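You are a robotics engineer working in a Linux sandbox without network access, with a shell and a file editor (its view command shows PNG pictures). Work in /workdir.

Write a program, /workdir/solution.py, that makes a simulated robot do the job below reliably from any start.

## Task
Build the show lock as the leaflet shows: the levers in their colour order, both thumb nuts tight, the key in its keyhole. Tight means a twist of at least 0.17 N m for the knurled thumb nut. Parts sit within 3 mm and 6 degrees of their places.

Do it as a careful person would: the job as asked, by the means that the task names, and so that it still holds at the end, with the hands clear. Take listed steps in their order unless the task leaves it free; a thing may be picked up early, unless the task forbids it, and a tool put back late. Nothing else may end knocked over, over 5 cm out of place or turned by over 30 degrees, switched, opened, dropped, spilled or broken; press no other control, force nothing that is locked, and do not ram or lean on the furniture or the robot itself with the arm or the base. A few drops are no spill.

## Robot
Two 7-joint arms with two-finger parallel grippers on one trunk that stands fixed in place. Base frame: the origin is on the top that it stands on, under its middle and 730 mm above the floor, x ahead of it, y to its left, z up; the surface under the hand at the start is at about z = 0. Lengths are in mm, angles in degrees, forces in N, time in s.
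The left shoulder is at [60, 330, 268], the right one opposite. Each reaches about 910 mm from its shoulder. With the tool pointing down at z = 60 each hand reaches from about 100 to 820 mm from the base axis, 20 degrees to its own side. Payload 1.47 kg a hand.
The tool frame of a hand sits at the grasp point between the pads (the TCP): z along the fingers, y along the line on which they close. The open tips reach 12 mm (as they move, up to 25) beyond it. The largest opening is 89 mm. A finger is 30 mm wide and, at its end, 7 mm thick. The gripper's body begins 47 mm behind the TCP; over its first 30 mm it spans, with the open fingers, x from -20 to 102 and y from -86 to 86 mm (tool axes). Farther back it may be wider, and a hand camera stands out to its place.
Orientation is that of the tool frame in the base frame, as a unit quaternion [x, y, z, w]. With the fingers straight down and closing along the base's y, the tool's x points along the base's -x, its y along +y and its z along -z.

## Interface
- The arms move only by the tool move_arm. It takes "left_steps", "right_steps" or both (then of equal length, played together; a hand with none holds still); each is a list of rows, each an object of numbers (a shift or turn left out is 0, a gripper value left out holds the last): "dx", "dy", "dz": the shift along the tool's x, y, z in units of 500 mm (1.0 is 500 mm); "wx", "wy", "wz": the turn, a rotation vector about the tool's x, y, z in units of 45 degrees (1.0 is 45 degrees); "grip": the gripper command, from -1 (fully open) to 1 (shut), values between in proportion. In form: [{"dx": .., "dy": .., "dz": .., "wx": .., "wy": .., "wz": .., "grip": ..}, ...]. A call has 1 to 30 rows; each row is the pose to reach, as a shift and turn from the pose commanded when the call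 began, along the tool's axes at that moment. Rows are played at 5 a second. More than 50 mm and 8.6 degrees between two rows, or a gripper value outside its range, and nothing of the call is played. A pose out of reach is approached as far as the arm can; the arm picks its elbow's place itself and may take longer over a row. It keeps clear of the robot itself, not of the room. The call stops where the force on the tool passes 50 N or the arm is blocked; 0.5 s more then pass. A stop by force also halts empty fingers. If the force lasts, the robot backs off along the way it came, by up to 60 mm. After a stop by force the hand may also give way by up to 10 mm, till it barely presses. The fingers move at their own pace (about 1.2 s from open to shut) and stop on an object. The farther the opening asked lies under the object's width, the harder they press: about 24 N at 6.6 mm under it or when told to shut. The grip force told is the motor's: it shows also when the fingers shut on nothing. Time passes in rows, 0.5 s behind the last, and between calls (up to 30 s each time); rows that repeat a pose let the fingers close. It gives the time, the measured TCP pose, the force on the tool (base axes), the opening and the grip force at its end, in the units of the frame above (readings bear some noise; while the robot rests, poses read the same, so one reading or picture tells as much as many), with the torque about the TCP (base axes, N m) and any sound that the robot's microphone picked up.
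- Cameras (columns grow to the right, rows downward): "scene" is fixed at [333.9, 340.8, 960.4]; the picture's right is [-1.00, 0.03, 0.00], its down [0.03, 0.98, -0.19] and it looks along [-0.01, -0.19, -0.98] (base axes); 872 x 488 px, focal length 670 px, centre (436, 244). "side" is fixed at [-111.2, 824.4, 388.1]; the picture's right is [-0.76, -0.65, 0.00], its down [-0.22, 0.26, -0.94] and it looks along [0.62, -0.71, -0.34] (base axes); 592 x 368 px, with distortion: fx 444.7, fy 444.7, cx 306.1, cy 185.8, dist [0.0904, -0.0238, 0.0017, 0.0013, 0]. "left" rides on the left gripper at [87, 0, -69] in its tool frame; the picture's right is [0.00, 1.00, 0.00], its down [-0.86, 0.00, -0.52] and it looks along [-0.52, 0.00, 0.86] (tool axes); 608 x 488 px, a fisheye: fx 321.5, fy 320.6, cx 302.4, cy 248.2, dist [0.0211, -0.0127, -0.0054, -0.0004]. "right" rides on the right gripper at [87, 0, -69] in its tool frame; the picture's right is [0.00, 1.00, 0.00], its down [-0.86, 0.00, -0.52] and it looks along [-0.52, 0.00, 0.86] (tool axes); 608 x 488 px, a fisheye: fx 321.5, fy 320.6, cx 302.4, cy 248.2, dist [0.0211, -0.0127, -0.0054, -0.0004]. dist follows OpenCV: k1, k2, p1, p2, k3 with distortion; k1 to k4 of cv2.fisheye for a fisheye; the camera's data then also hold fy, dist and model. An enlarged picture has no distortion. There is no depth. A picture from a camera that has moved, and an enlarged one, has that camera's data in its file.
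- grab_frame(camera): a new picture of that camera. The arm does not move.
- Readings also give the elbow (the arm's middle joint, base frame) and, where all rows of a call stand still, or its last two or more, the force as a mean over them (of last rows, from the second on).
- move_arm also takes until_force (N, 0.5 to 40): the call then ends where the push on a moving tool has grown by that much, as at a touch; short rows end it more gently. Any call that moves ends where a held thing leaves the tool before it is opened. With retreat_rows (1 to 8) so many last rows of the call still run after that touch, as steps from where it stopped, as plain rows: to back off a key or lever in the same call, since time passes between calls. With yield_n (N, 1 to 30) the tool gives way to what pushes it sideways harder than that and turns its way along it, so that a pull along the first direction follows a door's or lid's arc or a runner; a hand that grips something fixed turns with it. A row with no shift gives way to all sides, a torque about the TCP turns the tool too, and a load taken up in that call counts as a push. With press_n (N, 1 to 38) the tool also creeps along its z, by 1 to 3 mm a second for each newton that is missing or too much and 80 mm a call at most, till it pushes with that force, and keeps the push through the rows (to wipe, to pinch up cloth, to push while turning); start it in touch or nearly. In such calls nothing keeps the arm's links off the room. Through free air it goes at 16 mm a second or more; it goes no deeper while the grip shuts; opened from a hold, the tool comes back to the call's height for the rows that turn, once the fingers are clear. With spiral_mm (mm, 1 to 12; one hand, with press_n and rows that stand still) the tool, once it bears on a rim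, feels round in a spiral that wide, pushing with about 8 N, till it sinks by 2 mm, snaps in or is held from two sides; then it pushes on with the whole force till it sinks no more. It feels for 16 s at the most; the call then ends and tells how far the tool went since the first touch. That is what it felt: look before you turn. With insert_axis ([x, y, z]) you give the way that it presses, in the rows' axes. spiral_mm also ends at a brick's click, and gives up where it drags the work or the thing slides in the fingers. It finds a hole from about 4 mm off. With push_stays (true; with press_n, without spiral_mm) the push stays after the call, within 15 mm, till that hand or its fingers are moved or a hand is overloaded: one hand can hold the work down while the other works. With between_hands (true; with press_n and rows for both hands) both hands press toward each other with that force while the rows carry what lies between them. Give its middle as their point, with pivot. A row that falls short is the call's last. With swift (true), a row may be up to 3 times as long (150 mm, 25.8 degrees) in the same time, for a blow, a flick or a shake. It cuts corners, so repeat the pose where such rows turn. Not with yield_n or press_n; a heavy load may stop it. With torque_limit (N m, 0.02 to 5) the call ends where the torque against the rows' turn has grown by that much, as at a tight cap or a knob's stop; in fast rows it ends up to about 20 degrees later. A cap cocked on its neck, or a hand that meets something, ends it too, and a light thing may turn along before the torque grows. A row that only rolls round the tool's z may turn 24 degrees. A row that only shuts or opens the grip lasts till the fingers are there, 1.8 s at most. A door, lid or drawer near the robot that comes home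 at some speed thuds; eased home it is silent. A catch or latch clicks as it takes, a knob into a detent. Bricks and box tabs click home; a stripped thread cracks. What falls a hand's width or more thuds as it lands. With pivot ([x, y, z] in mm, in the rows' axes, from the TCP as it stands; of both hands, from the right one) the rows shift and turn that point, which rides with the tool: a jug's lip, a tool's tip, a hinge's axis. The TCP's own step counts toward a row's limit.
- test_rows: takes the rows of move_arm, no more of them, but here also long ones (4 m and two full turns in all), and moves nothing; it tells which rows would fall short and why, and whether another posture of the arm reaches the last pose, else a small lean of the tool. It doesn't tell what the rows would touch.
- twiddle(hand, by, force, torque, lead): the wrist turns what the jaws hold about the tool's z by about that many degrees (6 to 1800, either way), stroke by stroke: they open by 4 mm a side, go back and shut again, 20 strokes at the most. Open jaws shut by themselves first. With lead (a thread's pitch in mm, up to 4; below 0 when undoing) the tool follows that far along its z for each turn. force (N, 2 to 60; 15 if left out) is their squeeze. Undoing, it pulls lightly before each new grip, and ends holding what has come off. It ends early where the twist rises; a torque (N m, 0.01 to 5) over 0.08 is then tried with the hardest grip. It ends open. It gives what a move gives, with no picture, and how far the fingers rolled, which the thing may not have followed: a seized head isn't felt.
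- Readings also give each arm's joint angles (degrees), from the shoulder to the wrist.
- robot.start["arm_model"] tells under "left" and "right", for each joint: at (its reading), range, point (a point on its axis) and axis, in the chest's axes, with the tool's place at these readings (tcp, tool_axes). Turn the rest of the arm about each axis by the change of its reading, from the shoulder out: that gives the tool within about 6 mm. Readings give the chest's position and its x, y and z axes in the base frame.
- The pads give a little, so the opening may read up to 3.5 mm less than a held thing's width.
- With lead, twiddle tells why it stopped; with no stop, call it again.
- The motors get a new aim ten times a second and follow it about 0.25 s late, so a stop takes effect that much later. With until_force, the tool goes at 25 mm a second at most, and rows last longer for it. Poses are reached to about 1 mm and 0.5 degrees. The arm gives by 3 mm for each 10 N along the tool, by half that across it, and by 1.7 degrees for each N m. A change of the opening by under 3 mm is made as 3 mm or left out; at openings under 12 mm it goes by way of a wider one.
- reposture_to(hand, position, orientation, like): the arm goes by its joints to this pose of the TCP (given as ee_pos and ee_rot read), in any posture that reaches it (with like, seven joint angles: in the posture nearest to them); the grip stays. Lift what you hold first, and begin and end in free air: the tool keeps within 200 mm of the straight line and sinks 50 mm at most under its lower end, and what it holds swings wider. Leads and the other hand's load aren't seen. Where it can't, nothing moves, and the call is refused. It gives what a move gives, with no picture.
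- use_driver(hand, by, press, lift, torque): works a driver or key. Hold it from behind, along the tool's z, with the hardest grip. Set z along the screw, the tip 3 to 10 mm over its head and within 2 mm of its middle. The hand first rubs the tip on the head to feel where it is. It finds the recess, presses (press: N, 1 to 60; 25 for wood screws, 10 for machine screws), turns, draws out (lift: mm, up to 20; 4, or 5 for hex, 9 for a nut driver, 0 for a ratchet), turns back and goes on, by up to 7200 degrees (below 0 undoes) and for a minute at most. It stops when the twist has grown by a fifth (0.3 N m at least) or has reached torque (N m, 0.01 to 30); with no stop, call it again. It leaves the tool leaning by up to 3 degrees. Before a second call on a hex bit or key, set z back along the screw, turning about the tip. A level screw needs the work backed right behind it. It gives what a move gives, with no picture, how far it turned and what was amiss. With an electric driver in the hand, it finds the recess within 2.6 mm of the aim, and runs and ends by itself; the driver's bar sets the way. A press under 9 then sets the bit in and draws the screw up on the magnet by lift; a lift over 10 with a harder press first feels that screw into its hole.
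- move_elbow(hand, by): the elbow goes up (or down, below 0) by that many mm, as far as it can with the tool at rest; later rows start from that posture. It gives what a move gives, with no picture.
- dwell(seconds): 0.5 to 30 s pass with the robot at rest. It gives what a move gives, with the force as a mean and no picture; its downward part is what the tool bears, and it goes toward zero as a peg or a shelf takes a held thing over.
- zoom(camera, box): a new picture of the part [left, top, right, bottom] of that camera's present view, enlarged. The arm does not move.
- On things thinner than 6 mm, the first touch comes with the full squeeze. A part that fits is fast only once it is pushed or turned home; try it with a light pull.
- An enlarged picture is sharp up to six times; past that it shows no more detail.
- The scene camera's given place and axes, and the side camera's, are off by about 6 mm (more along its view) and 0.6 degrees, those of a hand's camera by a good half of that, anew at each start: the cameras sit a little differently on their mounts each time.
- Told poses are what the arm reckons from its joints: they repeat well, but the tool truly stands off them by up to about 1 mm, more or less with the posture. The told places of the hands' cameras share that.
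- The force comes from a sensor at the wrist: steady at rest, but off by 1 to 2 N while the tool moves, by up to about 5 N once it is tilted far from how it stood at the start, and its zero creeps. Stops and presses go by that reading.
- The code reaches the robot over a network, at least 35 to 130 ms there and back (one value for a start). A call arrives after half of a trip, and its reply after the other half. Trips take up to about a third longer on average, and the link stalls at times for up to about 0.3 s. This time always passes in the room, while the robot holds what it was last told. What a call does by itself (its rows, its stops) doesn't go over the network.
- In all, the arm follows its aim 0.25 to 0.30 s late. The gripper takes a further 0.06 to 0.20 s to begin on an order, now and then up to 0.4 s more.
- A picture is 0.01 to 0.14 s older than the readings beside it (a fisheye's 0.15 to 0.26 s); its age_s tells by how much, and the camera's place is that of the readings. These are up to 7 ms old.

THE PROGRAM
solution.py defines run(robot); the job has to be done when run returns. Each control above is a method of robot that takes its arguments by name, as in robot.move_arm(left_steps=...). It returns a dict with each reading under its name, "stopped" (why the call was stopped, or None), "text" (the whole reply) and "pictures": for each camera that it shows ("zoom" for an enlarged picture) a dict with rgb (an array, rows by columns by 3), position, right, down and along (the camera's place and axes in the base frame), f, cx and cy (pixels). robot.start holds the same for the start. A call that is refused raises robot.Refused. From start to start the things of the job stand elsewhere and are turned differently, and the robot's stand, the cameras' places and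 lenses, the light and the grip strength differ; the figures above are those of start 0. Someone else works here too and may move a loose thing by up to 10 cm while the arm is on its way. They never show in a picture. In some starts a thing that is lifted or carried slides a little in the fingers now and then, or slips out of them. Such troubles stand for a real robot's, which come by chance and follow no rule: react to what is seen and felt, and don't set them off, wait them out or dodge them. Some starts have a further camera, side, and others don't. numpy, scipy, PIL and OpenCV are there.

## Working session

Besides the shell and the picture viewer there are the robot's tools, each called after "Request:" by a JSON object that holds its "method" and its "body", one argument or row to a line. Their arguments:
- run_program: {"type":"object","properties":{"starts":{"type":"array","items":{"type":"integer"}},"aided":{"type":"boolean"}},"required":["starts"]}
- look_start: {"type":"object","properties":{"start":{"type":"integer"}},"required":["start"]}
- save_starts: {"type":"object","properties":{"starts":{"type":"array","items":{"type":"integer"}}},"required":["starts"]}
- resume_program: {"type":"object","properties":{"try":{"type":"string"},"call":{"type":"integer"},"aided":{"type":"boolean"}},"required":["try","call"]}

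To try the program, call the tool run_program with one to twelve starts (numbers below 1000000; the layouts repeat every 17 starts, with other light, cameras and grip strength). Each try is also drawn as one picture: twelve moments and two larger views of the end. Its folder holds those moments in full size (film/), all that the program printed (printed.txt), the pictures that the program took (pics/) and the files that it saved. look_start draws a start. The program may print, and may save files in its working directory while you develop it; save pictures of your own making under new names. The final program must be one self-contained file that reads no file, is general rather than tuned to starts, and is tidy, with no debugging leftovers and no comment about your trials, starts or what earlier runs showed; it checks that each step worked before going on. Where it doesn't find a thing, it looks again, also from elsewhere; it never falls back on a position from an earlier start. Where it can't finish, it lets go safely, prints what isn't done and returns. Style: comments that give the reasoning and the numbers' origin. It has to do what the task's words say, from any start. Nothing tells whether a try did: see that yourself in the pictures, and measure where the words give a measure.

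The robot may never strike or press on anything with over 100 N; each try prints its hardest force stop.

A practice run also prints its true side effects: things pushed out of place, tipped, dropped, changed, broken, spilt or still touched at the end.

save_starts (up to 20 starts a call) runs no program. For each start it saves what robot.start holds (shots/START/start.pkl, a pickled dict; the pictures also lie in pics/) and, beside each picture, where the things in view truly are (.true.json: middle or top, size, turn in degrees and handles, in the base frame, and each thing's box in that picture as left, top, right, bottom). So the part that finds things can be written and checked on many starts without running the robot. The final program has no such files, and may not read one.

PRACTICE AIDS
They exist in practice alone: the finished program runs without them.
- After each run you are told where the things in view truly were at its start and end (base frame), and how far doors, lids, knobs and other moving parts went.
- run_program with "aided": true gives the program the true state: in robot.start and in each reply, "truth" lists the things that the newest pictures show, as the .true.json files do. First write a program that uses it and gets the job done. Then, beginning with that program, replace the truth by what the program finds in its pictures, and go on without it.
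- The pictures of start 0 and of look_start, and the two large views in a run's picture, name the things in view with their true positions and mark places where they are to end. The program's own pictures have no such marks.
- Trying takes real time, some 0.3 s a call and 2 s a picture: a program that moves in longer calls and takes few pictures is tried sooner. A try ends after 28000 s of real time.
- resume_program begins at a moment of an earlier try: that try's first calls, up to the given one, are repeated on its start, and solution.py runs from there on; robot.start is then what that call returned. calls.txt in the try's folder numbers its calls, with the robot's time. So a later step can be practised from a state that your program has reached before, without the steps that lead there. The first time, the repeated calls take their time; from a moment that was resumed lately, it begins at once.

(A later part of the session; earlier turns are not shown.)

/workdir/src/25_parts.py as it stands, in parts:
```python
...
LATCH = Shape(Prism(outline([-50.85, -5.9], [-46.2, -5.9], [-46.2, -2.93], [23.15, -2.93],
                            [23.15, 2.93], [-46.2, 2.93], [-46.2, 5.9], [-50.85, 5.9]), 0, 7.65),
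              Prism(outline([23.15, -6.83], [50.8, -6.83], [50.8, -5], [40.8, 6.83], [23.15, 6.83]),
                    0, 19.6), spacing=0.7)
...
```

```bash
cd /workdir; cat src/60_bench.py
```

```text
# ---------------------------------------------------------------------------------------
# Finding things
# ---------------------------------------------------------------------------------------

# Spots that the left camera looks down on, with the wrist's twist. The first six cover the
# table; the others show it again from other sides.
LOOKOUTS = [(300, 180, 135), (270, 400, 135), (470, 370, 135), (470, 140, 135), (430, -70, 90),
            (250, -40, 135), (250, 130, -120), (350, -120, -90), (430, 120, -120),
            (420, 330, -120), (290, 340, -120), (330, 230, 90)]
SURE = 0.68    # wrong shapes and wrong turns score under 0.6, right ones over 0.75
LIKELY = 0.55  # enough for a thing that is expected just there


class Bench:
    """Knows where everything is, and looks again when it does not."""

    def __init__(self, robot):
        readings = dict(robot.start)
        # The arms' feet, and the camera's post between them.
        self.map = TableMap([(robot.start["arm_model"][side]["point"][0][:2], 62)
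                             for side in ("left", "right")] + [((0, 0), 52)])
        self.arms = [Arm(robot, side, readings, self.map) for side in ("left", "right")]
        self.left, self.right = self.arms
        self.active = self.right
        # The case can be held by a wall, above the latch and between the other parts.
        self.case = Part("case", CASE, "black", (7000, 19000), grips=[
            *grips(30, -44.5, RIM - 11, 3, [0, 180]), *grips(-25, -44.5, RIM - 11, 3, [0, 180]),
            *grips(-10, 44.5, RIM - 11, 3, [0, 180]), *grips(-62.5, -3, RIM - 11, 3, [90, 270])])
        self.block = Part("key's block", BLOCK, "wood", (1200, 3800))
        self.parts = parts_in_order()
        self.key, self.levers = self.parts[-1], [p for p in self.parts if p.shape is LEVER]
        self.ribs = {}
        self.held = None  # the grip on the part in the active hand
        self.case_lost = self.case_slid = False
        self.stirred = False  # something has gone wrong since the levers were lined up
        self.current, self.done = self.case, []
        self.chance = np.random.default_rng(0)

    # --- what is known

    def where(self, part):
        return self.case.pose @ part.pose if part.seated else part.pose

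    def things(self, but=None):
        """Shapes and poses of all that is known."""
        return [(p.shape, self.where(p)) for p in [self.case, self.block, *self.parts]
                if p is not but and p.pose is not None]

    def hiders(self, but=None):
        """Those that hide what is behind them; the cover is clear."""
        return [(shape, T) for shape, T in self.things(but) if shape is not COVER]

    def ribs_and_things(self, but=None):
        return self.things(but) + [(RIB, T) for T in self.ribs.values()]

    def surroundings(self, but=None):
        """Those that are not part of the lock."""
        return [(shape, T) for shape, T in self.ribs_and_things(but)
                if np.linalg.norm((T - self.case.pose)[:2, 3]) > 70]

    def note(self, part, T):
        if part.flips and T[2, 2] < -0.5:
            T = T @ pose(z=2 * part.shape.centre[2], pitch=180)
        part.pose, part.last_seen = T, apply(T, part.shape.centre)
        if part.shape is LEVER and abs(T[2, 3] - 18) < 1 and lean_of(T) < 2:
            self.ribs.setdefault(part, raised(T, -T[2, 3]))

    # --- the arms

    def park(self, arm):
        if arm is self.left:
            # Its shoulder bulges to one side; swung round, it lets the right hand near its foot.
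            arm.retire(55, swung=True)
        else:
            arm.retire(-25)

    def use(self, arm):
        """One arm works at a time; the other waits off to its side."""
        if arm is not self.active:
            self.park(self.active)
            self.active = arm
        if not self.held:
            arm.unwind()
        if not arm.calibrated and self.case.pose is not None:
            self.calibrate(arm)

    def calibrate(self, arm):
        """Finds the camera's true place: only from there does the case seem to keep still."""
        told, seen = [], []
        # Were the case always in mid-picture, its turn could not be told from the camera's.
        for twist, dx, dy in ((140, 50, 0), (70, 0, 50), (0, 50, -50),
                              (-70, 0, -50), (-140, 50, 50)):
            spots = [(self.case.pose[:3, 3] + [side * dx, side * dy, 30], 250, twist, tilt)
                     for tilt, side in ((-10, 1), (-10, -1), (-28, 1), (10, -1))]
            if any(arm.aim(*spot) for spot in spots):
                view = arm.look_closely(apply(self.case.pose, CASE.corners), 14)
                # The camera is off most along its view, which makes the case seem higher or lower.
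                levels = [[self.case.pose @ pose(z=z, yaw=a) for a in (-2, 0, 2)]
                          for z in range(-18, 19, 3)]
                starts = [search(CASE, view, poses, 20)[0] for poses in levels]
                found = self.fit_case(starts, view, (20, 20, 20, 2, 2, 5))
                if found.score > SURE:
                    told.append(view.told)
                    seen.append(inv(view.pose) @ found.pose)

        def misfit(v):
            # A degree counts as 2 mm. The last terms: the case stands on the table, and the
            # camera is within some 4 mm and 0.4 degrees of its told place.
            fix, case = step(v[:6]), self.case.pose @ step(v[6:])
            return np.concatenate([between(case, T @ fix @ S) * [1, 1, 1, 2, 2, 2]
                                   for T, S in zip(told, seen)]
                                  + [[0.3 * case[2, 3]], 0.04 * v[:3], 0.4 * v[3:6]])

        while len(told) >= 3:
            solved = least_squares(misfit, np.zeros(12))
            errors = np.abs(solved.fun[:6 * len(told)])
            if errors.max() < 1.2:
                arm.fix, arm.calibrated = step(solved.x[:6]), True
                return self.note(self.case, self.case.pose @ step(solved.x[6:]))
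            del told[errors.argmax() // 6], seen[errors.argmax() // 6]
        raise self.lose_case(f"the {arm.side} camera could not be calibrated on the case")

    # --- searching

    def scan(self, arm, wanted):
        """Looks for the wanted things, upright, from where the arm is."""
        view = arm.look()
        if arm.calibrated:
            self.map.add(view)
        for part in wanted:
            for spot in patches(view, part):
                taken = any(np.linalg.norm(apply(T, shape.centre)[:2] - spot[:2]) < 14
                            for shape, T in self.things() if shape not in (CASE, COVER))
                if part.pose is None and not taken:
                    close = arm.look_closely(spot[None], 1.25 * part.shape.radius + 10)
                    found = recognise(part, close, spot)
                    if found.score > SURE:
                        self.note(part, found.pose)

    def tour(self, lookouts):
        """Takes the left camera over one spot after another."""
        for x, y, twist in lookouts:
            self.use(self.left)
            if self.left.aim(np.array([x, y, 0.0]), 380, twist, -28):
                yield

    def look_round(self, point, distance, apart_from=None):
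        """Takes the camera to one side of the point after another, never twice to the same spot."""
        arm = self.active
        for twist in sorted((130, 50, 0, -50, -130), key=lambda t: abs(t - arm.polar(arm.pose)[3])):
            twist += self.chance.uniform(-15, 15)
            tilts = (-20, 0, -35, 20) if apart_from is None else (-5, -20, 20)
            if any(arm.aim(point, distance, twist, tilt, apart_from) for tilt in tilts):
                yield

    def survey(self, wanted, at_least):
        for n, _ in enumerate(self.tour(LOOKOUTS), 1):
            self.scan(self.left, [p for p in wanted if p.pose is None])
            if n >= at_least and all(p.pose is not None for p in wanted):
                break
        for shape, T in self.ribs_and_things():
            self.map.explain(shape, T)

    def find(self, part):
        """Looks for a thing that is not where it was: first about there, then everywhere."""
        part.pose = None
        if part is self.key and self.find_key_in_block():
            return
        last = np.r_[LOOKOUTS[0][:2], 0] if part.last_seen is None else part.last_seen * [1, 1, 0]
        lookouts = sorted(LOOKOUTS, key=lambda spot: np.linalg.norm(spot[:2] - last[:2]))
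        for n, _ in enumerate(chain(self.look_round(last, 300), self.tour(lookouts))):
            if self.hunt(part, last, thorough=n > 0):
                return self.review_neighbours(part)
        raise Trouble(f"the {part.name} is nowhere to be seen")

    def hunt(self, part, last, thorough):
        """Looks for a part that may have fallen, from where the arm is."""
        arm, wide = self.active, self.active.look()
        self.review_case(wide)
        known, guesses = self.ribs_and_things(part), []
        lookalikes = [(p.shape, self.where(p)) for p in self.parts
                      if p.colour == part.colour and p.pose is not None]
        spots, mat = patches(wide, part, lookalikes, fallen=True), mat_colour(wide.image)
        # The case's board can pass for copper or brass, so patches on it get a turn of their own.
        spots = sorted(spots, key=lambda spot: np.linalg.norm(spot - last))
        local = apply(inv(self.case.pose), np.reshape(spots, (-1, 3)))
        on_case = CASE.contains(local * [1, 1, 0] + UP)
        spots = [*islice(compress(spots, ~on_case), 3), *islice(compress(spots, on_case), 2)]
        if part.shape in (COVER, KEY) and np.linalg.norm(last - self.case.pose[:3, 3]) < 90:
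            # If these drop into their places, the one's colour is lost and the other stands on end.
            T = self.case.pose @ part.seat
            view = arm.look_closely(apply(T, part.shape.corners), 10)
            shape = view.model(part.shape, T)
            starts = search(shape, view, [T @ pose(yaw=a) for a in range(-12, 13, 3)], 8, 3)
            guesses.append((best_fit(shape, starts, [view], [5] * 6, 2.5, self.hiders(part)), view))
            spots.append(apply(T, part.shape.centre))
        elif (thorough and part.shape is not LEVER
              and np.linalg.norm(arm.pose[:2, 3] - last[:2]) < 200):
            # On another part of its own colour it makes no patch.
            spots.append(last + [0, 0, FLOOR])
        for spot in spots:
            view = arm.look_closely(spot[None], 1.6 * part.shape.radius + 14)
            view = heed_colour(view, part, mat, spot)
            found = recognise_fallen(part, view, spot, known, level=True)
            if found.score < SURE + 0.1 and thorough and np.linalg.norm(spot - last) < 120:
                found = max(found, recognise_fallen(part, view, spot, known, level=False),
                            key=lambda f: f.score)
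            guesses.append((found, view))
        return any(found.score > LIKELY and self.confirm(part, found.pose, view, mat)
                   for found, view in sorted(guesses, key=lambda guess: -guess[0].score))

    def confirm(self, part, T, first, mat):
        """One picture tells the ray on which a part lies, a second from aside how far along."""
        arm, shape, centre = self.active, part.shape, apply(T, part.shape.centre)
        if any(p is not part and p.shape is shape and p.pose is not None and shape is not LEVER
               and np.linalg.norm(apply(self.where(p), shape.centre) - centre) < 12
               for p in self.parts):
            return False
        # Turned over about its length, a lying part may look much the same.
        turn = (180 * (lean_of(T) > 45), 0, 0) if shape is KEY else (0, 0, 180)
        over = T @ pose(*shape.centre, *turn) @ pose(*-shape.centre)
        starts = [U for V in (T, over)
                  for U in first.nearer_and_farther(shape, V, range(-24, 25, 3))]
        for _ in islice(self.look_round(centre, 200, first.eye), 3):
            second = arm.look_closely(np.vstack([apply(U, shape.corners) for U in starts]), 5)
            views = [first, heed_colour(second, part, mat, centre)]
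            options = views, [9] * 6, 2.5, self.hiders(part)
            T, score = best_fit(shape.whole, starts, *options)
            # A flat thing tipped one way looks much as if tipped the other; most lie at rest.
            at_rest = fit(shape.whole, shape.laid(T, shape.settles(-T[2, :3])), *options)
            if at_rest.score > score - 0.05:
                T, score = at_rest
            # A shape that has only latched on to the edges of another thing is sunk in that thing.
            core = apply(T, shape.whole.points - 1.5 * shape.whole.outward)
            sunk = max(other.contains(apply(inv(U), core)).mean() for other, U in self.things(part))
            if score > SURE and sunk < 0.25:
                self.note(part, shape.settled(T))
                self.review_case(arm.look())
                return True
        return False

    def lose_case(self, why):
        self.case_lost = True
        return Trouble(why)

    def find_case(self):
        """With parts in it the case's colour is no guide, but it cannot have gone far."""
        arm, (x, y), yaw = self.active, self.case.pose[:2, 3], yaw_of(self.case.pose)
        for _ in self.look_round(np.array([x, y, 0]), 340):
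            view, starts = arm.look(), []
            for dx, dy in product((-75, 0, 75), repeat=2):
                poses = [pose(x + dx, y + dy, 0, yaw + a) for a in np.arange(-80, 81, 2.5)]
                starts += search(CASE, view, poses, 40, 2)
            found = max((self.fit_case([T], view, (9, 9, 5, 0.5, 0.5, 5)) for T in starts),
                        key=lambda f: f.score)
            if found.score > SURE:
                self.case_lost = False
                return self.note(self.case, found.pose)
        raise Trouble("the case is nowhere to be seen")

    def find_key_in_block(self):
        """That is where it waits, and where it falls back to if it slips early."""
        for _ in range(2):
            if self.block.pose is None:
                self.find(self.block)
            for _ in islice(self.look_round(apply(self.block.pose, KEY.centre), 230), 3):
                if self.look_at_key(self.active):
                    return True
            if self.look_at_loose(self.active, self.block):
                return False
            self.block.pose = None
        return False

    # --- measuring

    def look_at_key(self, arm):
        """Measures the key in its block, which shows its turn better than it does itself."""
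        corners = np.vstack([BLOCK.corners, apply(KEY_IN_BLOCK, KEY.corners)])
        view = arm.look_closely(apply(self.block.pose, corners), 8)
        if not self.measure_loose(self.block, view):
            return False
        T = self.block.pose @ KEY_IN_BLOCK
        found = fit(view.model(KEY, T), T, [view], (1, 1, 1, 2, 2, 5), 2.5, self.hiders(self.key))
        if found.score > LIKELY:
            self.note(self.key, T)
        return found.score > LIKELY

    def look_at_loose(self, arm, part):
        """Measures a loose part from close by; False if it has gone."""
        if part is self.key and self.block.pose is not None and np.allclose(
                part.pose, self.block.pose @ KEY_IN_BLOCK):
            return self.look_at_key(arm)
        return self.measure_loose(part, arm.look_closely(apply(part.pose, part.shape.corners), 10))

    def measure_loose(self, part, view):
        T, shape = part.pose, view.model(part.shape, part.pose)
        middle = pose(*apply(T, shape.centre))
        turned = [middle @ pose(yaw=a) @ inv(middle) @ T for a in (-3, 0, 3)]
        found = best_fit(shape, [T] + search(shape, view, turned, 8, 2), [view],
                         lying_freedom(part.shape), 2.5, self.hiders(part))
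        if found.score > LIKELY + 0.05:
            self.note(part, found.pose)
        return found.score > LIKELY + 0.05

    def fit_case(self, starts, view, freedom, held=()):
        # The cover's own edges would be taken for those of the walls below it.
        contents = [(p.shape, starts[0] @ p.pose) for p in self.parts if p.seated]
        return best_fit(CASE, starts, [view], freedom, 2, contents + list(held))

    def review_case(self, view):
        """Whatever falls on the case or is dragged over it may shift it."""
        if angle(view.pose[:3, 2], self.case.pose[:3, 3] - view.eye) < 30:
            with suppress(Trouble):
                self.measure_case(view)

    def review_neighbours(self, part):
        """The same goes for loose parts. One that is not seen may only be hidden."""
        for other in self.parts:
            T = other.pose
            near = T is not None and np.linalg.norm(other.last_seen - part.last_seen) < 70
            if near and other is not part and not other.seated:
                if not self.look_at_loose(self.active, other):
                    other.pose = None
                    self.scan(self.active, [other])
                    other.pose = T if other.pose is None else other.pose

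    def measure_case(self, view, held=()):
        freedom = 3, 3, 0.15, 0.1, 0.1, 2
        T = pose(*self.case.pose[:2, 3], 0, yaw_of(self.case.pose))
        found = self.fit_case([T], view, freedom, held)
        if found.score < SURE:
            starts = search(CASE, view, [T @ pose(yaw=a) for a in range(-8, 9, 2)], 15, 3)
            found = self.fit_case([found.pose] + starts, view, freedom, held)
        if found.score < LIKELY:
            raise self.lose_case("the case is not where it was")
        self.case_lost = False
        self.note(self.case, found.pose)

    def look_at_seated(self, arm, part):
        """The part's pose in the case, or None if it is not about where it is expected."""
        T = self.where(part)
        view = arm.look_closely(apply(T, part.shape.corners), 8)
        shape = view.model(part.shape, T)
        starts, freedom, pivot = [T], (2, 2, 0.5, 0.5, 0.5, 3), None
        if part.shape is NUT:
            # It can only be higher or lower on its stud.
            starts, freedom = [raised(T, z) for z in (0, 4, 8)], (0.3, 0.3, 4, 0.5, 0.5, 1)
        if part is self.key:
            # It can only lean, about a point halfway between its foot and its hole in the cover.
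            freedom, pivot = (0.4, 0.4, 0.1, 3, 3, 3), pose(z=14)
            starts = [T @ pivot @ pose(roll=a, pitch=b) @ inv(pivot)
                      for a, b in product((0, 3, 6, -3), (0, 3, -3))]
        options = [view], freedom, 2, self.hiders(part), pivot
        found = best_fit(shape, starts, *options)
        if found.score < SURE:
            starts = search(shape, view, [T @ pose(yaw=a) for a in range(-12, 13, 3)], 8, 3)
            found = best_fit(shape, [found.pose] + starts, *options)
        if part.shape in (FOLLOWER, SLEEVE):
            # Most of their edges are round, and fit however they are turned.
            starts = [found.pose @ pose(yaw=a) for a in range(10, part.period, 10)]
            turned = best_fit(shape, starts, *options)
            found = turned if turned.score > found.score + 0.05 else found
        return inv(self.case.pose) @ found.pose if found.score > LIKELY else None

    def look_at_held(self, arm, part, grip, lifted=True):
        """The grip as it really is; the pads fix three of its six freedoms.

        One picture hardly tells x from z. Before the lift z is known, as the part still lies
        there; after it, what changes is that the part sinks or swings.
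        """
        T = arm.pose @ inv(grip.pose)
        # The taller it is, the farther its foot can swing.
        view = arm.look_closely(apply(T, part.shape.corners), 6 + part.shape.high[2] / 10)
        shape, pads = view.model(part.shape, T), grip.pose @ pose(z=tip_reach(grip.width) - 6)
        spin = 6 if part.shape.radius < 20 or part.shape is COVER else 0.7
        starts, roll = [T], 0.5
        if part is self.key:
            # Its round bow can also roll between the pads, and then looks just the same.
            starts, roll = [T @ BOW @ pose(roll=a) @ inv(BOW) for a in range(-12, 13, 3)], 3
        freedom = (0.2, 0.4, 2, roll, 1.5, spin) if lifted else (2, 0.5, 0.3, roll + 0.2, 0.5, spin)
        options = dict(others=self.hiders(part), axes=pads)
        found = best_fit(shape, starts, [view], freedom, 2, **options)
        if found.score < SURE or np.abs(between(T @ pads, found.pose @ pads))[:3].max() > 1.5:
            slides = product((-3, 0, 3), (0, 3, 6) if lifted else (0,), (-20, -10, 0, 10, 20))
            slid = [U @ pads @ pose(x, 0, z, pitch=pitch) @ inv(pads)
                    for x, z, pitch in slides for U in starts[::2]]
            other = best_fit(shape, slid, [view], (1, 0.5, 5 if lifted else 0.3, roll, 8, spin),
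                             **options)
            found = other if other.score > found.score + 0.08 else found
        if found.score < 0.45:
            raise Trouble(f"the {part.name} is not in the fingers as it should be")
        return grip._replace(pose=inv(found.pose) @ arm.pose)
```

```bash
cd /workdir; cat src/25_parts.py; cat dev/drops.py; cat dev/build.sh; cat dev/debug.py
```

```text
# ---------------------------------------------------------------------------------------
# The lock. The case's frame: middle of its board on the table, x toward the notched wall
# ---------------------------------------------------------------------------------------

FLOOR, RIM, STUD_TOP = 22.7, 46.7, 62.0
PIVOT, FOLLOWER_SEAT, KEYWAY = (-22, 2), (-45, 26), (2, -27)
STUDS = (-50, -32), (50, 19.5)


def case_shape():
    wall = outline([64, -9.6], [61.1, -9.6], arc(58.7, -40.7, 2.4, 0, -90),
                   arc(-58.7, -40.7, 2.4, -90, -180), arc(-58.7, 40.7, 2.4, 180, 90),
                   arc(58.7, 40.7, 2.4, 90, 0), arc(58.7, 40.7, 5.3, 0, 90),
                   arc(-58.7, 40.7, 5.3, 90, 180), arc(-58.7, -40.7, 5.3, 180, 270),
                   arc(58.7, -40.7, 5.3, 270, 360))
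    fittings = [Prism(arc(*FOLLOWER_SEAT, 9.6), FLOOR, 26.2, [arc(*FOLLOWER_SEAT, 7.8)]),
                Prism(outline(arc(*KEYWAY, 10.4, -72, 252), arc(*KEYWAY, 8.1, 247, -67)),
                      FLOOR, 26.7),
                Prism(arc(*PIVOT, 3), FLOOR, 44, edges=""),
                Prism(arc(*PIVOT, 1.85), FLOOR, 46.5)]
    fittings += [Prism(arc(4, y, 1.15), FLOOR, 32.9) for y in (27.4, 38.6)]
    for stud in STUDS:
        fittings += [Prism(arc(*stud, 4.7), FLOOR, 46.9),
                     Prism(arc(*stud, 3), FLOOR, STUD_TOP - 1.5, edges=""),
                     Prism(arc(*stud, 2), FLOOR, STUD_TOP)]
    return Shape(Prism(rect(-84.75, 84.75, -61.75, 61.75), 0, 19.05),
                 Prism(rect(-64, 64, -46, 46, 5.3), 19.05, FLOOR, edges="foot"),
                 Prism(wall, FLOOR, RIM), Prism(rect(61.1, 64, 13.6, 25.3), FLOOR, RIM),
                 *fittings, spacing=1.5)


CASE = case_shape()
LATCH = Shape(Prism(outline([-50.85, -5.9], [-46.2, -5.9], [-46.2, -2.93], [23.15, -2.93],
                            [23.15, 2.93], [-46.2, 2.93], [-46.2, 5.9], [-50.85, 5.9]), 0, 7.65),
              Prism(outline([23.15, -6.83], [50.8, -6.83], [50.8, -5], [40.8, 6.83], [23.15, 6.83]),
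                    0, 19.6), spacing=0.7)
BOLT = Shape(Prism(outline([-55.6, -7.93], arc(-19.9, -9.93, 4.95, 156, 24), [18.25, -7.93],
                           [18.25, 7.93], [-55.6, 7.93]),
                   0, 3.75, [rect(-47.17, -28.35, -3.48, 3.48, 3.47)]),
             Prism(rect(18.25, 55.57, -10.8, 10.8), 1.4, 20.35, edges="top foot"),
             Prism(rect(19, 55, -10, 10), 0, 1.4, edges=""),
             Prism(rect(-5, -0.93, -2.35, 2.35), 0, 21.25), spacing=0.8)
FOLLOWER = Shape(Prism(arc(0, 0, 6.83), 0.4, 9.45, edges="foot"),
                 Prism(outline(arc(0, 0, 9.47, -71.3, 71.3), arc(0, 11.1, 3.05, 0, 180),
                               arc(0, 0, 9.47, 108.7, 251.3), arc(0, -11.1, 3.05, 180, 360)),
                       9.45, 16.4, edges="top foot"),
                 Prism(arc(0, 0, 6.83), 16.4, 32, [rect(-4.07, 4.07, -4.07, 4.07)]), spacing=0.5)
SLEEVE = Shape(Prism(outline(arc(0, 0, 7.46, -72.1, 252.1), arc(0, 0, 3.82, 233, -53)), 0.2, 23.1,
                     edges="top foot"), spacing=0.4)
LEVER = Shape(Prism(outline(arc(-21, 0, 8.47, 110, 250), [-4.5, -15], arc(25.9, -11.9, 3.1, -90, 0),
                            arc(25.9, 11.9, 3.1, 0, 90), [-4.5, 15]), 0, 3,
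                    [arc(-21, 0, 3.48), rect(4.5, 11.45, -9.15, 5.65),
                     rect(16.5, 23.45, -9.15, 5.65)]), spacing=0.7)
COLLAR = Shape(Prism(arc(0, 0, 7.5), 0.4, 4.6, [arc(0, 0, 3.45)], "top foot"), spacing=0.4)
COVER = Shape(Prism(rect(-64, 64, -46, 46, 5.15), 0, 3.95,
                    [arc(*FOLLOWER_SEAT, 7.8), keyhole(*KEYWAY, 4.2, 5.1, 12.55),
                     *(arc(*stud, 3.72) for stud in STUDS)], "top foot"),
              Prism(arc(-4, 10, 7), 3.95, 18.6, edges=""),
              Prism(arc(-4, 10, 8.47), 18.6, 22.05, edges="top foot"))
NUT = Shape(Prism(arc(0, 0, 7), 0, 4, [arc(0, 0, 3.36)], ""),
            Prism(arc(0, 0, 12.04), 4, 12.5, [arc(0, 0, 3.36)]),
            Prism(arc(0, 0, 11.5), 12.5, 13, [arc(0, 0, 3.86)]), spacing=0.5)
BOW = pose(z=64.5)
KEY = Shape(Prism(arc(0, 0, 3), 0, 53, edges="foot sides"),
            Prism(rect(-1.3, 1.3, -11.2, -2), 4, 17.7, edges=""),
            Prism(arc(0, 0, 12.8), -2, 2, [arc(-3, 0, 5.6)], "top foot under sides",
                  BOW @ pose(pitch=90)), spacing=0.6)

# What the parts wait on: the key in a block, each lever on a rib of the rack.
BLOCK = Shape(Prism(rect(-22, 22, -22, 22, 3.2), 0, 30, [keyhole(0, 3.85, 3.6, 3.65, 12.35)]),
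              spacing=0.8)
KEY_IN_BLOCK = pose(0, 4.1, 6, roll=2)
RIB = Shape(Prism(rect(-42, 42, -30, 30), 0, 8), Prism(rect(-27, 27, -7, 7), 8, 18))



# ---- deliberate drops (debug only)
_CASES=[(297,143),(277,305),(327,168),(220,153),(267,154),(314,161),(318,158),(173,157),(276,131),(284,137),(216,118),(355,130),(277,167),(242,117),(349,191),(264,111),(347,174)]
_DROPS={0:'red lift,green mid,purple lift',2:'blue lift,gold mid,key lift',
3:'red mid,gold lift,purple lift',4:'red lift,blue mid,green lift,key mid',
5:'blue lift,green lift,purple mid',9:'red lift,gold lift,green mid',
10:'blue mid,green lift,collar mid',12:'red lift,purple lift,key lift',
13:'red lift,gold mid,purple lift',16:'blue lift,green mid,key mid'}
ATTEMPTS=14
_todo=[None]
_insert=Builder.insert
def _dropping(s,arm,part,target):
    if _todo[0] is None:
        k=int(np.argmin([np.linalg.norm(s.case.pose[:2,3]-c) for c in _CASES])); _todo[0]=dict(d.split() for d in _DROPS.get(k,'').split(',') if d); log('layout',k,_todo[0])
    phase=_todo[0].pop(part.name.split()[0],None)
    if phase:
        tool=lambda h: s.case.pose@raised(target,h)@s.held.pose
        above=part.entry-target[2,3]; goal=tool(max(above+45,CARRY-20-tool(0)[2,3])); way=arm.way(goal)
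        if phase=='mid': arm.run(way[:len(way)*4//10])
        if phase=='lift': arm.move(raised(arm.pose,-s.chance.uniform(0,1)*60)); arm.move(raised(arm.pose,0))
        if phase=='case': arm.run(way); arm.move(tool(above+s.chance.uniform(15,50)))
        arm.rest(); _say('DROP',part.name,phase); log(_p(arm.pose@inv(s.held.pose)))
        arm.set_gap(s.held.width+(26 if part is s.key else 4)); arm.rest(); arm.set_gap(0)
        raise Trouble('the part has slipped out of the fingers')
    return _insert(s,arm,part,target)
Builder.insert=_dropping
_say0=_say
def _say(*a):
    log('PRINT',*a)
    if 'slipped out' not in str(a[0]): __import__('builtins').print(f'[{_NOW[0]:.0f}s]',*[str(x).replace('Another attempt is needed: ','! ') for x in a])
#!/bin/bash
cd /workdir; cat src/*.py > solution.py
for a in "$@"; do cat dev/$a.py >> solution.py; done
python3 -m py_compile solution.py && rm -rf __pycache__ && wc -l solution.py


# ======================= DEBUG (never in the final file) =======================
import pickle, time, traceback, sys, zlib, base64
from PIL import Image
_T0=time.time(); _N=[0]; _LOG=open('log.txt','w'); _NOW=[0.0]
def log(*a):
    print(f'[{_NOW[0]:.0f}s c{_N[0]}]',*a,file=_LOG,flush=True)
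_NAMES={v:k for k,v in list(globals().items()) if isinstance(v,Shape)}
def _name(s): return _NAMES.get(s) or [n+'w' for k,n in _NAMES.items() if vars(k).get('whole') is s][0]
def _p(T): return f'({T[0,3]:.1f},{T[1,3]:.1f},{T[2,3]:.1f} y{yaw_of(T):.1f} l{lean_of(T):.1f})' if T is not None else 'None'
def _overlay(v,shape,T,others,tag):
    im=v.picture['rgb'].copy(); m=v.shows(shape,T,others)
    for u in v.project(apply(T,shape.points[m])):
        if 1<u[0]<im.shape[1]-1 and 0<u[1]<im.shape[0]: im[int(u[1]),int(u[0])-1:int(u[0])+1]=(255,0,255)
    cv2.putText(im,tag,(4,16),0,.55,(255,255,0),1); Image.fromarray(im).save(f'o{_N[0]:04d}_{tag.split()[0]}.jpg',quality=88)
_depth=[0]
_fit,_best_fit,_recognise,_recognise_fallen=fit,best_fit,recognise,recognise_fallen
def _report(shape,f,views,others):
    view=views[-1]
    if _depth[0]==0:
        log('  fit',_name(shape),f'{f.score:.2f}',_p(f.pose)); _overlay(view,shape,f.pose,others,f'{_name(shape)} {f.score:.2f}')
def fit(shape,T,view,freedom,reach=2.5,others=(),*a,**k):
    f=_fit(shape,T,view,freedom,reach,others,*a,**k); _report(shape,f,view,others); return f
def best_fit(shape,starts,view,freedom,reach=2.5,others=(),*a,**k):
    _depth[0]+=1; f=_best_fit(shape,starts,view,freedom,reach,others,*a,**k); _depth[0]-=1; _report(shape,f,view,others); return f
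def recognise(part,view,spot,*a):
    _depth[0]+=1; f=_recognise(part,view,spot,*a); _depth[0]-=1
    log('  recognise',part.name,np.round(spot),f'{f.score:.2f}',_p(f.pose))
    return f
def recognise_fallen(part,view,spot,known,level):
    _depth[0]+=1; f=_recognise_fallen(part,view,spot,known,level); _depth[0]-=1
    log('fallen?',part.name,np.round(spot),level,f'{f.score:.2f}',_p(f.pose)); _overlay(view,part.shape.whole,f.pose,(),f'fallen{int(level)} {f.score:.2f}')
    return f
class _Robot:
    def __init__(s,r): s.r=r; s.start=r.start; s.Refused=r.Refused
    def __getattr__(s,name):
        def call(**k):
            try: rep=getattr(s.r,name)(**k)
            except s.r.Refused as e: log('  REFUSED',name,e); raise
            _N[0]+=1; _NOW[0]=rep.get('time_s',_NOW[0])
            if name=='test_rows':
                if 'every row is in reach' not in rep['text']: log('  test:',rep['text'][:110].replace('\n',' '))
            elif name not in('grab_frame','zoom','dwell','move_arm') or rep.get('stopped') or 'heard' in rep['text'] or 'sound' in rep['text']:
                side='left' if 'left_steps' in k or k.get('hand')=='left' else 'right'
                extra=[l for l in rep['text'].split('\n') if not l.startswith(('left_','right_','time_s','chest','left joints','right joints'))]
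                extra=' '.join(extra).replace("the force on the tool changed by as much as was asked; the commanded pose now lies on the row's","TOUCH")
                log('  ',name,{a:b for a,b in k.items() if 'steps' not in a},'|',extra[:330],rep.get(side+'_ee_pos'),'F',rep.get(side+'_wrist_force'),'M',rep.get(side+'_torque'),'gap',rep.get(side+'_finger_gap'))
            return rep
        return call
def _wrap(cls,name,show):
    f=getattr(cls,name)
    def g(self,*a,**k):
        try: r=f(self,*a,**k)
        except Trouble as e:
            if not getattr(e,'logged',0): e.logged=1; log(name,'TROUBLE',e)
            raise
        t=show(self,a,r)
        if t: log(name,t)
        return r
    setattr(cls,name,g)
_wrap(Bench,'calibrate',lambda s,a,r:f'{a[0].side} fix {np.round(between(np.eye(4),a[0].fix),2)} case {_p(s.case.pose)}')
_wrap(Bench,'look_at_held',lambda s,a,r:f'{a[1].name} change {np.round(between(r.pose,a[2].pose),2)} gap {a[0].gap}')
_wrap(Planner,'plan_drag',lambda s,a,r:f'=== {a[0].name} {_p(a[0].pose)} to {_p(a[1])} '+('NONE' if r is None else f'{r.arm.side} cost {r.cost:.1f} {_p(a[0].pose@r.grip.pose)}'))
_wrap(Planner,'plan_slide',lambda s,a,r:'NONE' if r[0] is None else f'=== {r[0].arm.side} {_p(s.case.pose@r[0].grip.pose)} {np.round(r[1])}')
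_wrap(Builder,'slide_case',lambda s,a,r:_p(s.case.pose))
_wrap(Arm,'play',lambda s,a,r:'')
_wrap(Builder,'comb',lambda s,a,r:'done')
_wrap(Planner,'plan',lambda s,a,r:f'=== {a[0].name} {_p(a[0].pose)} NONE' if r is None else f'=== {a[0].name} {_p(a[0].pose)} {r.arm.side} cost {r.cost:.1f} gap {r.gap} pick {np.round(r.arm.polar(a[0].pose@r.grip.pose))} '+(f'RELAY w{r.grip.width}' if r.target is None else f'place {np.round(r.arm.polar(s.case.pose@r.target@r.grip.pose)[:4])}'))
_wrap(Planner,'free_place',lambda s,a,r:_p(r[0])+_p(r[1]))
_wrap(Builder,'inspect',lambda s,a,r:f'>>> {a[0].name} '+('None' if r is None else f'{np.round(misplacement(a[0],r),1)} {np.round(between(a[0].seat,r),1)}'))
_wrap(Builder,'install',lambda s,a,r:None)
_wrap(Bench,'find',lambda s,a,r:f'{a[0].name} {_p(a[0].pose)}')
_wrap(Bench,'confirm',lambda s,a,r:f'{a[0].name} {r} {_p(a[0].pose)}')
_wrap(Bench,'find_case',lambda s,a,r:_p(s.case.pose))
_wrap(Builder,'recover',lambda s,a,r:'done')
_wrap(Arm,'feel',lambda s,a,r:f'left {r:.2f} off {np.round(between(s.pose,a[0]),2)} F {s.readings[s.side+"_wrist_force"]}')
_wrap(Arm,'travel',lambda s,a,r:f'{s.side} {np.round(s.polar(s.pose)[:4])} J {np.round(s.joints)} elbow {np.round(s.readings[s.side+"_elbow"])}')
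_wrap(Arm,'settle',lambda s,a,r:f'{np.round(between(s.pose,a[0]),2)}')
def _all(s): return [s.case,s.block,*s.parts]
def _state(s):
    arms={a.side:{k:v for k,v in vars(a).items() if k not in('robot','readings','table')} for a in (s.left,s.right)}
    arms={a:{**d,'lens':{**d['lens'],'rgb':np.zeros_like(d['lens']['rgb'])}} for a,d in arms.items()}
    return dict(arms=arms,readings={k:v for k,v in s.left.readings.items() if k.startswith(('left_','right_'))},
        parts=[(p.pose,p.seated,p.last_seen) for p in _all(s)],ribs={_all(s).index(p):T for p,T in s.ribs.items()},
        map={k:v for k,v in vars(s.map).items() if k not in('grid','apart','leaflet')},active=s.active.side,done=[s.parts.index(p) for p in s.done],failed=[p.failed for p in s.parts])
def restore(robot,st):
    class R: start=None
    b=Builder.__new__(Builder); rd=st['readings']; init=Arm.__init__
    def fake(a,r,side,readings,table): a.table=table; a.short=[]; a.stuck=False; a.most_tilt=71 if side=="left" else 46; vars(a).update(st['arms'][side]); a.robot=robot; a.readings=rd
    Arm.__init__=fake; R.start={'arm_model':{'left':{'point':[[60,330,0]]},'right':{'point':[[60,-330,0]]}}}; b.__init__(R); Arm.__init__=init
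    b.active=getattr(b,st['active'])
    for p,(T,sd,ls) in zip(_all(b),st['parts']): p.pose,p.seated,p.last_seen=T,sd,ls
    b.ribs={_all(b)[i]:T for i,T in st['ribs'].items()}; vars(b.map).update({k:(v if v.shape==b.map.free.shape else v.repeat(2,0).repeat(2,1)) for k,v in st['map'].items() if k!='feet'})
    b.map.raise_leaflet()
    b.done=[b.parts[i] for i in st.get('done',[i for i,p in enumerate(b.parts) if p.seated])]
    return b
_install=Builder.install
def _inst(s,part):
    open(f'state_{_N[0]}_{part.name.split()[0]}.pkl','wb').write(zlib.compress(pickle.dumps(_state(s)))); return _install(s,part)
Builder.install=_inst
def resume(robot,blob,call):
    _N[0]=call; b=restore(robot,pickle.loads(zlib.decompress(base64.b64decode(blob)))); b.left.rest()
    return b
def _say(*a):
    log('PRINT',*a); __import__('builtins').print(f'[{_NOW[0]:.0f}s c{_N[0]}]',*a)
print=lambda *a,**k: __import__('builtins').print(*a,**k) if k else _say(*a)
_run=run
def run(robot):
    np.set_printoptions(suppress=True,linewidth=200)
    try: _run(_Robot(robot))
    except Exception: log(traceback.format_exc()); print(traceback.format_exc()[-300:])
    print('real',round(time.time()-_T0),'s, cpu',round(time.process_time()))
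```

```bash
cd /workdir
cat src/10_geometry.py | sed -n 1,62p; grep -n "def hand_points" -A32 src/40_arm.py; grep -n "def tip_reach" -A8 src/40_arm.py; cat dev/edit.py; cat dev/l.sh
```

```text
# ---------------------------------------------------------------------------------------
# Poses: 4 x 4 matrices, millimetres and degrees
# ---------------------------------------------------------------------------------------

UP = np.array([0.0, 0.0, 1.0])


def pose(x=0.0, y=0.0, z=0.0, yaw=0.0, pitch=0.0, roll=0.0):
    T = np.eye(4)
    T[:3, :3] = Rotation.from_euler("ZYX", [yaw, pitch, roll], degrees=True).as_matrix()
    T[:3, 3] = x, y, z
    return T


def step(v):
    """The pose of a 6-vector: a shift and a rotation vector in degrees."""
    T = np.eye(4)
    T[:3, :3] = cv2.Rodrigues(np.radians(np.asarray(v[3:], float)))[0]
    T[:3, 3] = v[:3]
    return T


def between(A, B):
    """The 6-vector that leads from A to B, in A's axes."""
    D = inv(A) @ B
    return np.r_[D[:3, 3], Rotation.from_matrix(D[:3, :3]).as_rotvec(degrees=True)]


def apply(T, points):
    return np.asarray(points, float) @ T[:3, :3].T + T[:3, 3]


def unit(v):
    return v / (np.linalg.norm(v, axis=-1, keepdims=True) + 1e-12)


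def angle(a, b):
    return np.degrees(np.arccos(np.clip(unit(a) @ unit(b), -1, 1)))


def raised(T, dz):
    return pose(z=dz) @ T


def yaw_of(T):
    return np.degrees(np.arctan2(T[1, 0], T[0, 0]))


def lean_of(T):
    """Angle between the pose's z axis and straight up."""
    return angle(T[:3, 2], UP)


def wrap(angle, period=360.0):
    return (angle + period / 2) % period - period / 2


def downward(x, y, z, yaw, tilt=0.0):
    """Tool pointing down, its camera looking toward yaw; tilt swings the fingers that way."""
    return pose(x, y, z, yaw, pitch=180 - tilt)


39:def hand_points(gap):
40-    """Points on the hand's outside, in the tool's frame, for keeping it clear of things."""
41-    tip, y = tip_reach(gap), gap / 2
42-    half = [(x, y + out, tip) for x in range(-15, 16, 3) for out in (0, 3.5, 7)]
43-    half += [(x, y + out, tip - up) for x in (-15, 15) for out in (0, 7) for up in range(4, 40, 5)]
44-    half += [(x, y + out, tip - 7) for x in range(-8, 9, 4) for out in (10, 13)]
45-    half += [(x, y + 14, tip - 40) for x in (-14, 14)]
46-    half += [(0, y + 30, tip - 55), (0, y + 47, tip - 66)]
47-    half += [(x, b, z) for b in (0, 25, 48) for x, z in ((-20, -47), (24, -47))]
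48-    half += [(x, b, z) for b in (0, 22) for x, z in ((-56, -76), (-56, -116), (68, -72),
49-                                                     (87, -57), (105, -66), (105, -100))]
50-    half += [(r * np.cos(a), r * np.sin(a), z) for a in np.linspace(0, np.pi, 5)
51-             for r, z in ((45, -130), (45, -190), (55, -250), (55, -310))]
52-    return np.vstack([half, np.multiply(half, [1, -1, 1])])
53-
54-
55-def eased(length, stride):
56-    """Shares of a way, row by row: speeding up and slowing down, no row longer than stride."""
57-    n = int(1.5 * length / stride) + 2
58-    u = np.arange(1, n + 1) / n
59-    return u * u * (3 - 2 * u)
60-
61-
62-class Arm:
63-    def __init__(self, robot, side, readings, table):
64-        self.robot, self.side, self.readings, self.table = robot, side, readings, table
65-        self.sign = 1 if side == "left" else -1
66-        # The right forearm passes over other people's things, so it must not come down low.
67-        self.most_tilt = 71 if side == "left" else 46
68-        self.shoulder = np.add(robot.start["arm_model"][side]["point"][0],
69-                               robot.start["chest position"])
70-        self.lens = robot.start["pictures"][side]
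71-        self.mount = inv(self.pose) @ View(self.lens).told
12:def tip_reach(gap):
13-    """How far the finger tips reach beyond the TCP (felt on the table at these openings)."""
14-    return np.interp(gap, [0, 13, 22, 31, 40, 53, 67, OPEN],
15-                     [24.8, 25.5, 25.4, 25.0, 24.4, 22.8, 19.8, 12.0])
16-
17-
18-def finger_shape(gap):
19-    """Both fingers in the tool's frame: a plate, and a narrower backing that ends short of it.
20-
def sub(f,a,b,n=1):
    f='/workdir/'+f; s=open(f).read(); assert a in s,(f,a[:60]); open(f,'w').write(s.replace(a,b) if n==0 else s.replace(a,b,n))
def between(f,a,b,new):
    f='/workdir/'+f; s=open(f).read(); i=s.index(a); j=s.index(b,i) if b else len(s); open(f,'w').write(s[:i]+new+s[j:])
#!/bin/bash
# l.sh RUN from to [all]: log lines between sim times
f=/workdir/runs/$1/log.txt
awk -v a=$2 -v b=$3 '{t=substr($1,2)+0} t>=a&&t<=b' $f | if [ -n "$4" ]; then cat; else grep -v "^[^]]*\] *\(  \|travel\|feel\|settle\)"; fi | cut -c1-${W:-210}
```

```bash
cd /workdir; sed -n 45,295p src/40_arm.py
```

```text
    half += [(x, y + 14, tip - 40) for x in (-14, 14)]
    half += [(0, y + 30, tip - 55), (0, y + 47, tip - 66)]
    half += [(x, b, z) for b in (0, 25, 48) for x, z in ((-20, -47), (24, -47))]
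    half += [(x, b, z) for b in (0, 22) for x, z in ((-56, -76), (-56, -116), (68, -72),
                                                     (87, -57), (105, -66), (105, -100))]
    half += [(r * np.cos(a), r * np.sin(a), z) for a in np.linspace(0, np.pi, 5)
             for r, z in ((45, -130), (45, -190), (55, -250), (55, -310))]
    return np.vstack([half, np.multiply(half, [1, -1, 1])])


def eased(length, stride):
    """Shares of a way, row by row: speeding up and slowing down, no row longer than stride."""
    n = int(1.5 * length / stride) + 2
    u = np.arange(1, n + 1) / n
    return u * u * (3 - 2 * u)


class Arm:
    def __init__(self, robot, side, readings, table):
        self.robot, self.side, self.readings, self.table = robot, side, readings, table
        self.sign = 1 if side == "left" else -1
        # The right forearm passes over other people's things, so it must not come down low.
        self.most_tilt = 71 if side == "left" else 46
        self.shoulder = np.add(robot.start["arm_model"][side]["point"][0],
                               robot.start["chest position"])
        self.lens = robot.start["pictures"][side]
        self.mount = inv(self.pose) @ View(self.lens).told
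        self.fix, self.calibrated, self.stuck = np.eye(4), False, False
        self.short = []  # poses that tested as in reach, but were not

    # --- readings

    def call(self, name, **arguments):
        try:
            reply = getattr(self.robot, name)(**arguments)
        except self.robot.Refused as refusal:
            raise Trouble(f"{name} was refused: {refusal}") from refusal
        self.readings.update({k: v for k, v in reply.items() if k.startswith(("left_", "right_"))})
        return reply

    @property
    def pose(self):
        T = np.eye(4)
        T[:3, :3] = Rotation.from_quat(self.readings[self.side + "_ee_rot"]).as_matrix()
        T[:3, 3] = self.readings[self.side + "_ee_pos"]
        return T

    @property
    def gap(self):
        return self.readings[self.side + "_finger_gap"]

    @property
    def joints(self):
        return self.readings[self.side + "_joint angles"]

    # --- plain moves

    def rows(self, poses, start):
        rows, last = [], np.zeros(3)
        for T in poses:
            v = between(start, T)
            other_way = v[3:] * (1 - 360 / (np.linalg.norm(v[3:]) + 1e-9))
            last = min(v[3:], other_way, key=lambda w: np.linalg.norm(w - last))
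            rows.append(dict(zip(("dx", "dy", "dz", "wx", "wy", "wz"),
                                 np.r_[v[:3] / 500, last / 45].tolist())))
        return {self.side + "_steps": rows}

    def play(self, poses, within=6.0, **options):
        """Runs through the poses; returns why it was stopped, if it was."""
        for batch in (poses[i:i + 30] for i in range(0, len(poses), 30)):
            stopped = self.call("move_arm", **self.rows(batch, self.pose), **options)["stopped"]
            if stopped and "left the tool" in stopped:
                raise Trouble("the part has slipped out of the fingers")
            if stopped:
                return stopped
            if np.abs(between(self.pose, batch[-1])).max() > within:
                self.stuck = True
                self.short.append(batch[-1])
                raise Trouble(f"the {self.side} arm has fallen short of its goal")
        return None

    def line(self, target, stride=30.0, start=None):
        start = self.pose if start is None else start
        v = between(start, target)
        length = max(np.linalg.norm(v[:3]), np.linalg.norm(v[3:]) * stride / 6)
        return [start @ step(v * s) for s in eased(length, stride)]

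    def run(self, poses, within=6.0):
        if stopped := self.play(poses, within):
            raise Trouble(f"the {self.side} arm was stopped: {stopped}")

    def move(self, target, stride=30.0, within=6.0):
        self.run(self.line(target, stride) + [target] * 2, within)

    def settle(self, target):
        """The motors' aim comes in steps of 1 mm and 0.46 degrees; this finds the nearest."""
        if np.abs(between(self.pose, target)).max() > 2:
            self.move(target, 12, within=2.5)
        # More than two steps would only wind the aim up against whatever holds the arm back.
        given = 0
        while given < 2:
            shift, turn = (target - self.pose)[:3, 3], between(self.pose, target)[3:]
            shift *= np.abs(shift) > 0.55
            turn *= np.abs(turn) > 0.33
            if not shift.any() and not turn.any():
                return
            self.run([pose(*shift) @ self.pose @ step(np.r_[0, 0, 0, turn])] * 3)
            given += np.abs([shift, turn]).max()

    def feel(self, target, force=4.0, stride=2.0):
        """Goes straight to the target but stops at a touch; returns the way that is left."""
        start = self.pose
        v = between(start, target)
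        n = int(np.linalg.norm(v[:3]) / stride) + 1
        # Under a lighter touch than that, the arm gives by 0.3 mm for each newton.
        self.play([start @ step(v * k / n) for k in range(1, n + 1)] + [target],
                  within=3.5 + 0.3 * force, until_force=force)
        return between(self.pose, target)[:3] @ v[:3] / (np.linalg.norm(v[:3]) + 1e-9)

    def set_gap(self, gap):
        grip = float(np.clip(1 - 2 * gap / OPEN, -1, 1))
        self.call("move_arm", **{self.side + "_steps": [{"grip": grip}] * 2})

    # --- longer ways

    def polar(self, T):
        """Bearing and distance from the shoulder, height, the wrist's twist, and its lean."""
        dx, dy = T[:2, 3] - self.shoulder[:2]
        bearing, yaw = np.degrees(np.arctan2(dy, dx)), yaw_of(T) + 180
        lean = between(downward(*T[:3, 3], yaw), T)[3:]
        return np.r_[bearing, np.hypot(dx, dy), T[2, 3], wrap(yaw - bearing - 180), lean]

    def from_polar(self, p):
        a = np.radians(p[0])
        x, y = self.shoulder[:2] + p[1] * np.array([np.cos(a), np.sin(a)])
        return downward(x, y, p[2], p[3] + p[0] + 180) @ step(np.r_[0, 0, 0, p[4:]])

    def way(self, goal):
        """Up, round the shoulder and down. The wrist never twists through its end stop."""
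        a, b = self.polar(self.pose), self.polar(goal)
        joint = self.sign * self.joints[6]
        a[3] = joint + wrap(a[3] - joint)
        high = [np.maximum(p, np.r_[-999, ELBOW_ROOM, CARRY, [-999] * 4]) for p in (a, b)]
        # Farther to the side than this stand the camera's post and the other arm.
        ahead = [np.r_[np.clip(p[0], -68, 68), p[1:]] for p in high]
        corners = [a, high[0], *ahead, high[1], b]
        poses = []
        for p, q in zip(corners, corners[1:]):
            d = q - p
            turn = np.linalg.norm(np.r_[d[0] + d[3], d[4:]]) + np.linalg.norm(d[4:]) / 2
            length = max(np.linalg.norm([np.radians(d[0]) * max(p[1], q[1]), d[1], d[2]]), 5 * turn)
            if length > 0.5:
                poses += [self.from_polar(p + d * s) for s in eased(length, 38)]
        return poses + [goal]

    def reaches(self, goal, *then):
        poses = self.way(goal)
        if any(self.table.in_leaflet(apply(T, hand_points(0))) for T in poses
               if np.abs(between(self.pose, T)).max() > 20):
            return False
        keep = np.unique(np.linspace(0, len(poses) - 1, 30 - len(then)).round().astype(int))
        try:
            reply = self.call("test_rows",
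                              **self.rows([poses[i] for i in keep] + list(then), self.pose))
        except Trouble:
            return False
        return "every row is in reach" in reply["text"]

    def travel(self, goal):
        self.run(self.way(goal) + [goal])

    def retire(self, bearing, swung=False):
        """Goes out into free air and sorts the joints there; the left shoulder may swing round."""
        twist = 0 if swung else np.clip(self.polar(self.pose)[3], -90, 90)
        T = self.from_polar([bearing, 400, 330, twist, 0, 0, 0])
        if self.reaches(T):
            self.travel(T)
        plain = [-self.sign * float(bearing), -20, 0, 120, 0, 75, self.sign * twist]
        self.call("reposture_to", hand=self.side, position=T[:3, 3].tolist(),
                  orientation=Rotation.from_matrix(T[:3, :3]).as_quat().tolist(),
                  like=SWUNG if swung else plain)
        self.stuck = False

    def unwind(self):
        """Long ways can wind the shoulder's joints against each other, toward their stops."""
        if self.stuck or abs(self.joints[2]) > 40:
            self.retire(np.clip(self.polar(self.pose)[0], -40, 55))

    def strain(self, T):
        """A rough measure of how awkward a pose is; infinite if it is not worth testing."""
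        wrist = apply(T, [0, 0, -300])[:2]
        feet = self.shoulder[:2] * [[1, 1], [1, -1]]
        own, other = np.linalg.norm(wrist - feet, axis=1)
        # The robot keeps its hands 66 to 80 mm from the axes of its feet.
        spare = np.linalg.norm(apply(T, hand_points(30))[:, None, :2] - feet, axis=2).min() - 66
        # If the tool points far outward, the wrist flips over and the elbow drops.
        tilt = 180 - lean_of(T)
        outward = 90 - angle(T[:3, 2], (T[:3, 3] - self.shoulder) * [1, 1, 0])
        if (not 165 < own < 735 or other < 110 or spare < 0 or tilt > self.most_tilt
                or outward > (40 if tilt < 46 else 15)):
            return np.inf
        twist = abs(self.polar(T)[3])
        short = sum(np.linalg.norm((T - U)[:2, 3]) < 25 and np.abs(between(T, U)[3:]).max() < 25
                    for U in self.short)
        return (max(0, ELBOW_ROOM - own) / 10 + max(0, own - 650) / 12 + max(0, 190 - other) / 15
                + max(0, 24 - spare) + max(0, twist - 140) / 10 + twist / 300 + 14 * short)

    # --- seeing

    def aim(self, point, distance, twist, tilt, apart_from=None):
        """Takes the camera to where it looks straight at the point; False if it cannot.

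        If another eye is given, the two have to look from directions 20 degrees apart.
        """
        T = downward(0, 0, 0, self.polar(pose(*point))[0] + 180 + twist, tilt)
        camera = T @ self.mount
        sight = camera[:3, 2]
        if apart_from is not None and angle(-sight, apart_from - point) < 20:
            return False
        fingers = apply(T, hand_points(0))[:, 2].min() - camera[2, 3]
        distance = max(distance, (TALLEST + 8 - point[2] - fingers) / -sight[2])
        T = pose(*(point - distance * sight - camera[:3, 3])) @ T
        if not self.reaches(T):
            return False
        self.travel(T)
        self.rest()
        return True

    def rest(self):
        """A picture is up to 0.26 s older than its pose, so the arm has to stand still first."""
        self.call("dwell", seconds=0.5)

    def view(self, picture):
        return View(picture, self.fix, [(finger_shape(self.gap), self.pose)])

    def look(self):
        return self.view(self.call("grab_frame", camera=self.side)["pictures"][self.side])

    def look_closely(self, points, margin):
        """An enlarged picture that just holds the points, with a margin (mm) round them."""
        lens = View(self.lens)
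        lens.pose = self.pose @ self.mount @ self.fix
        height, width = lens.image.shape[:2]
        uv = np.clip(lens.project(points), 0, [width, height])
        margin *= self.lens["f"] / np.linalg.norm(points.mean(0) - lens.eye)
        half = np.clip(np.ptp(uv, axis=0).max() / 2 + margin, width / 12, height / 2)
        middle = np.clip((uv.min(0) + uv.max(0)) / 2, half, [width - half, height - half])
        box = np.r_[middle - half, middle + half].tolist()
        return self.view(self.call("zoom", camera=self.side, box=box)["pictures"]["zoom"])
```

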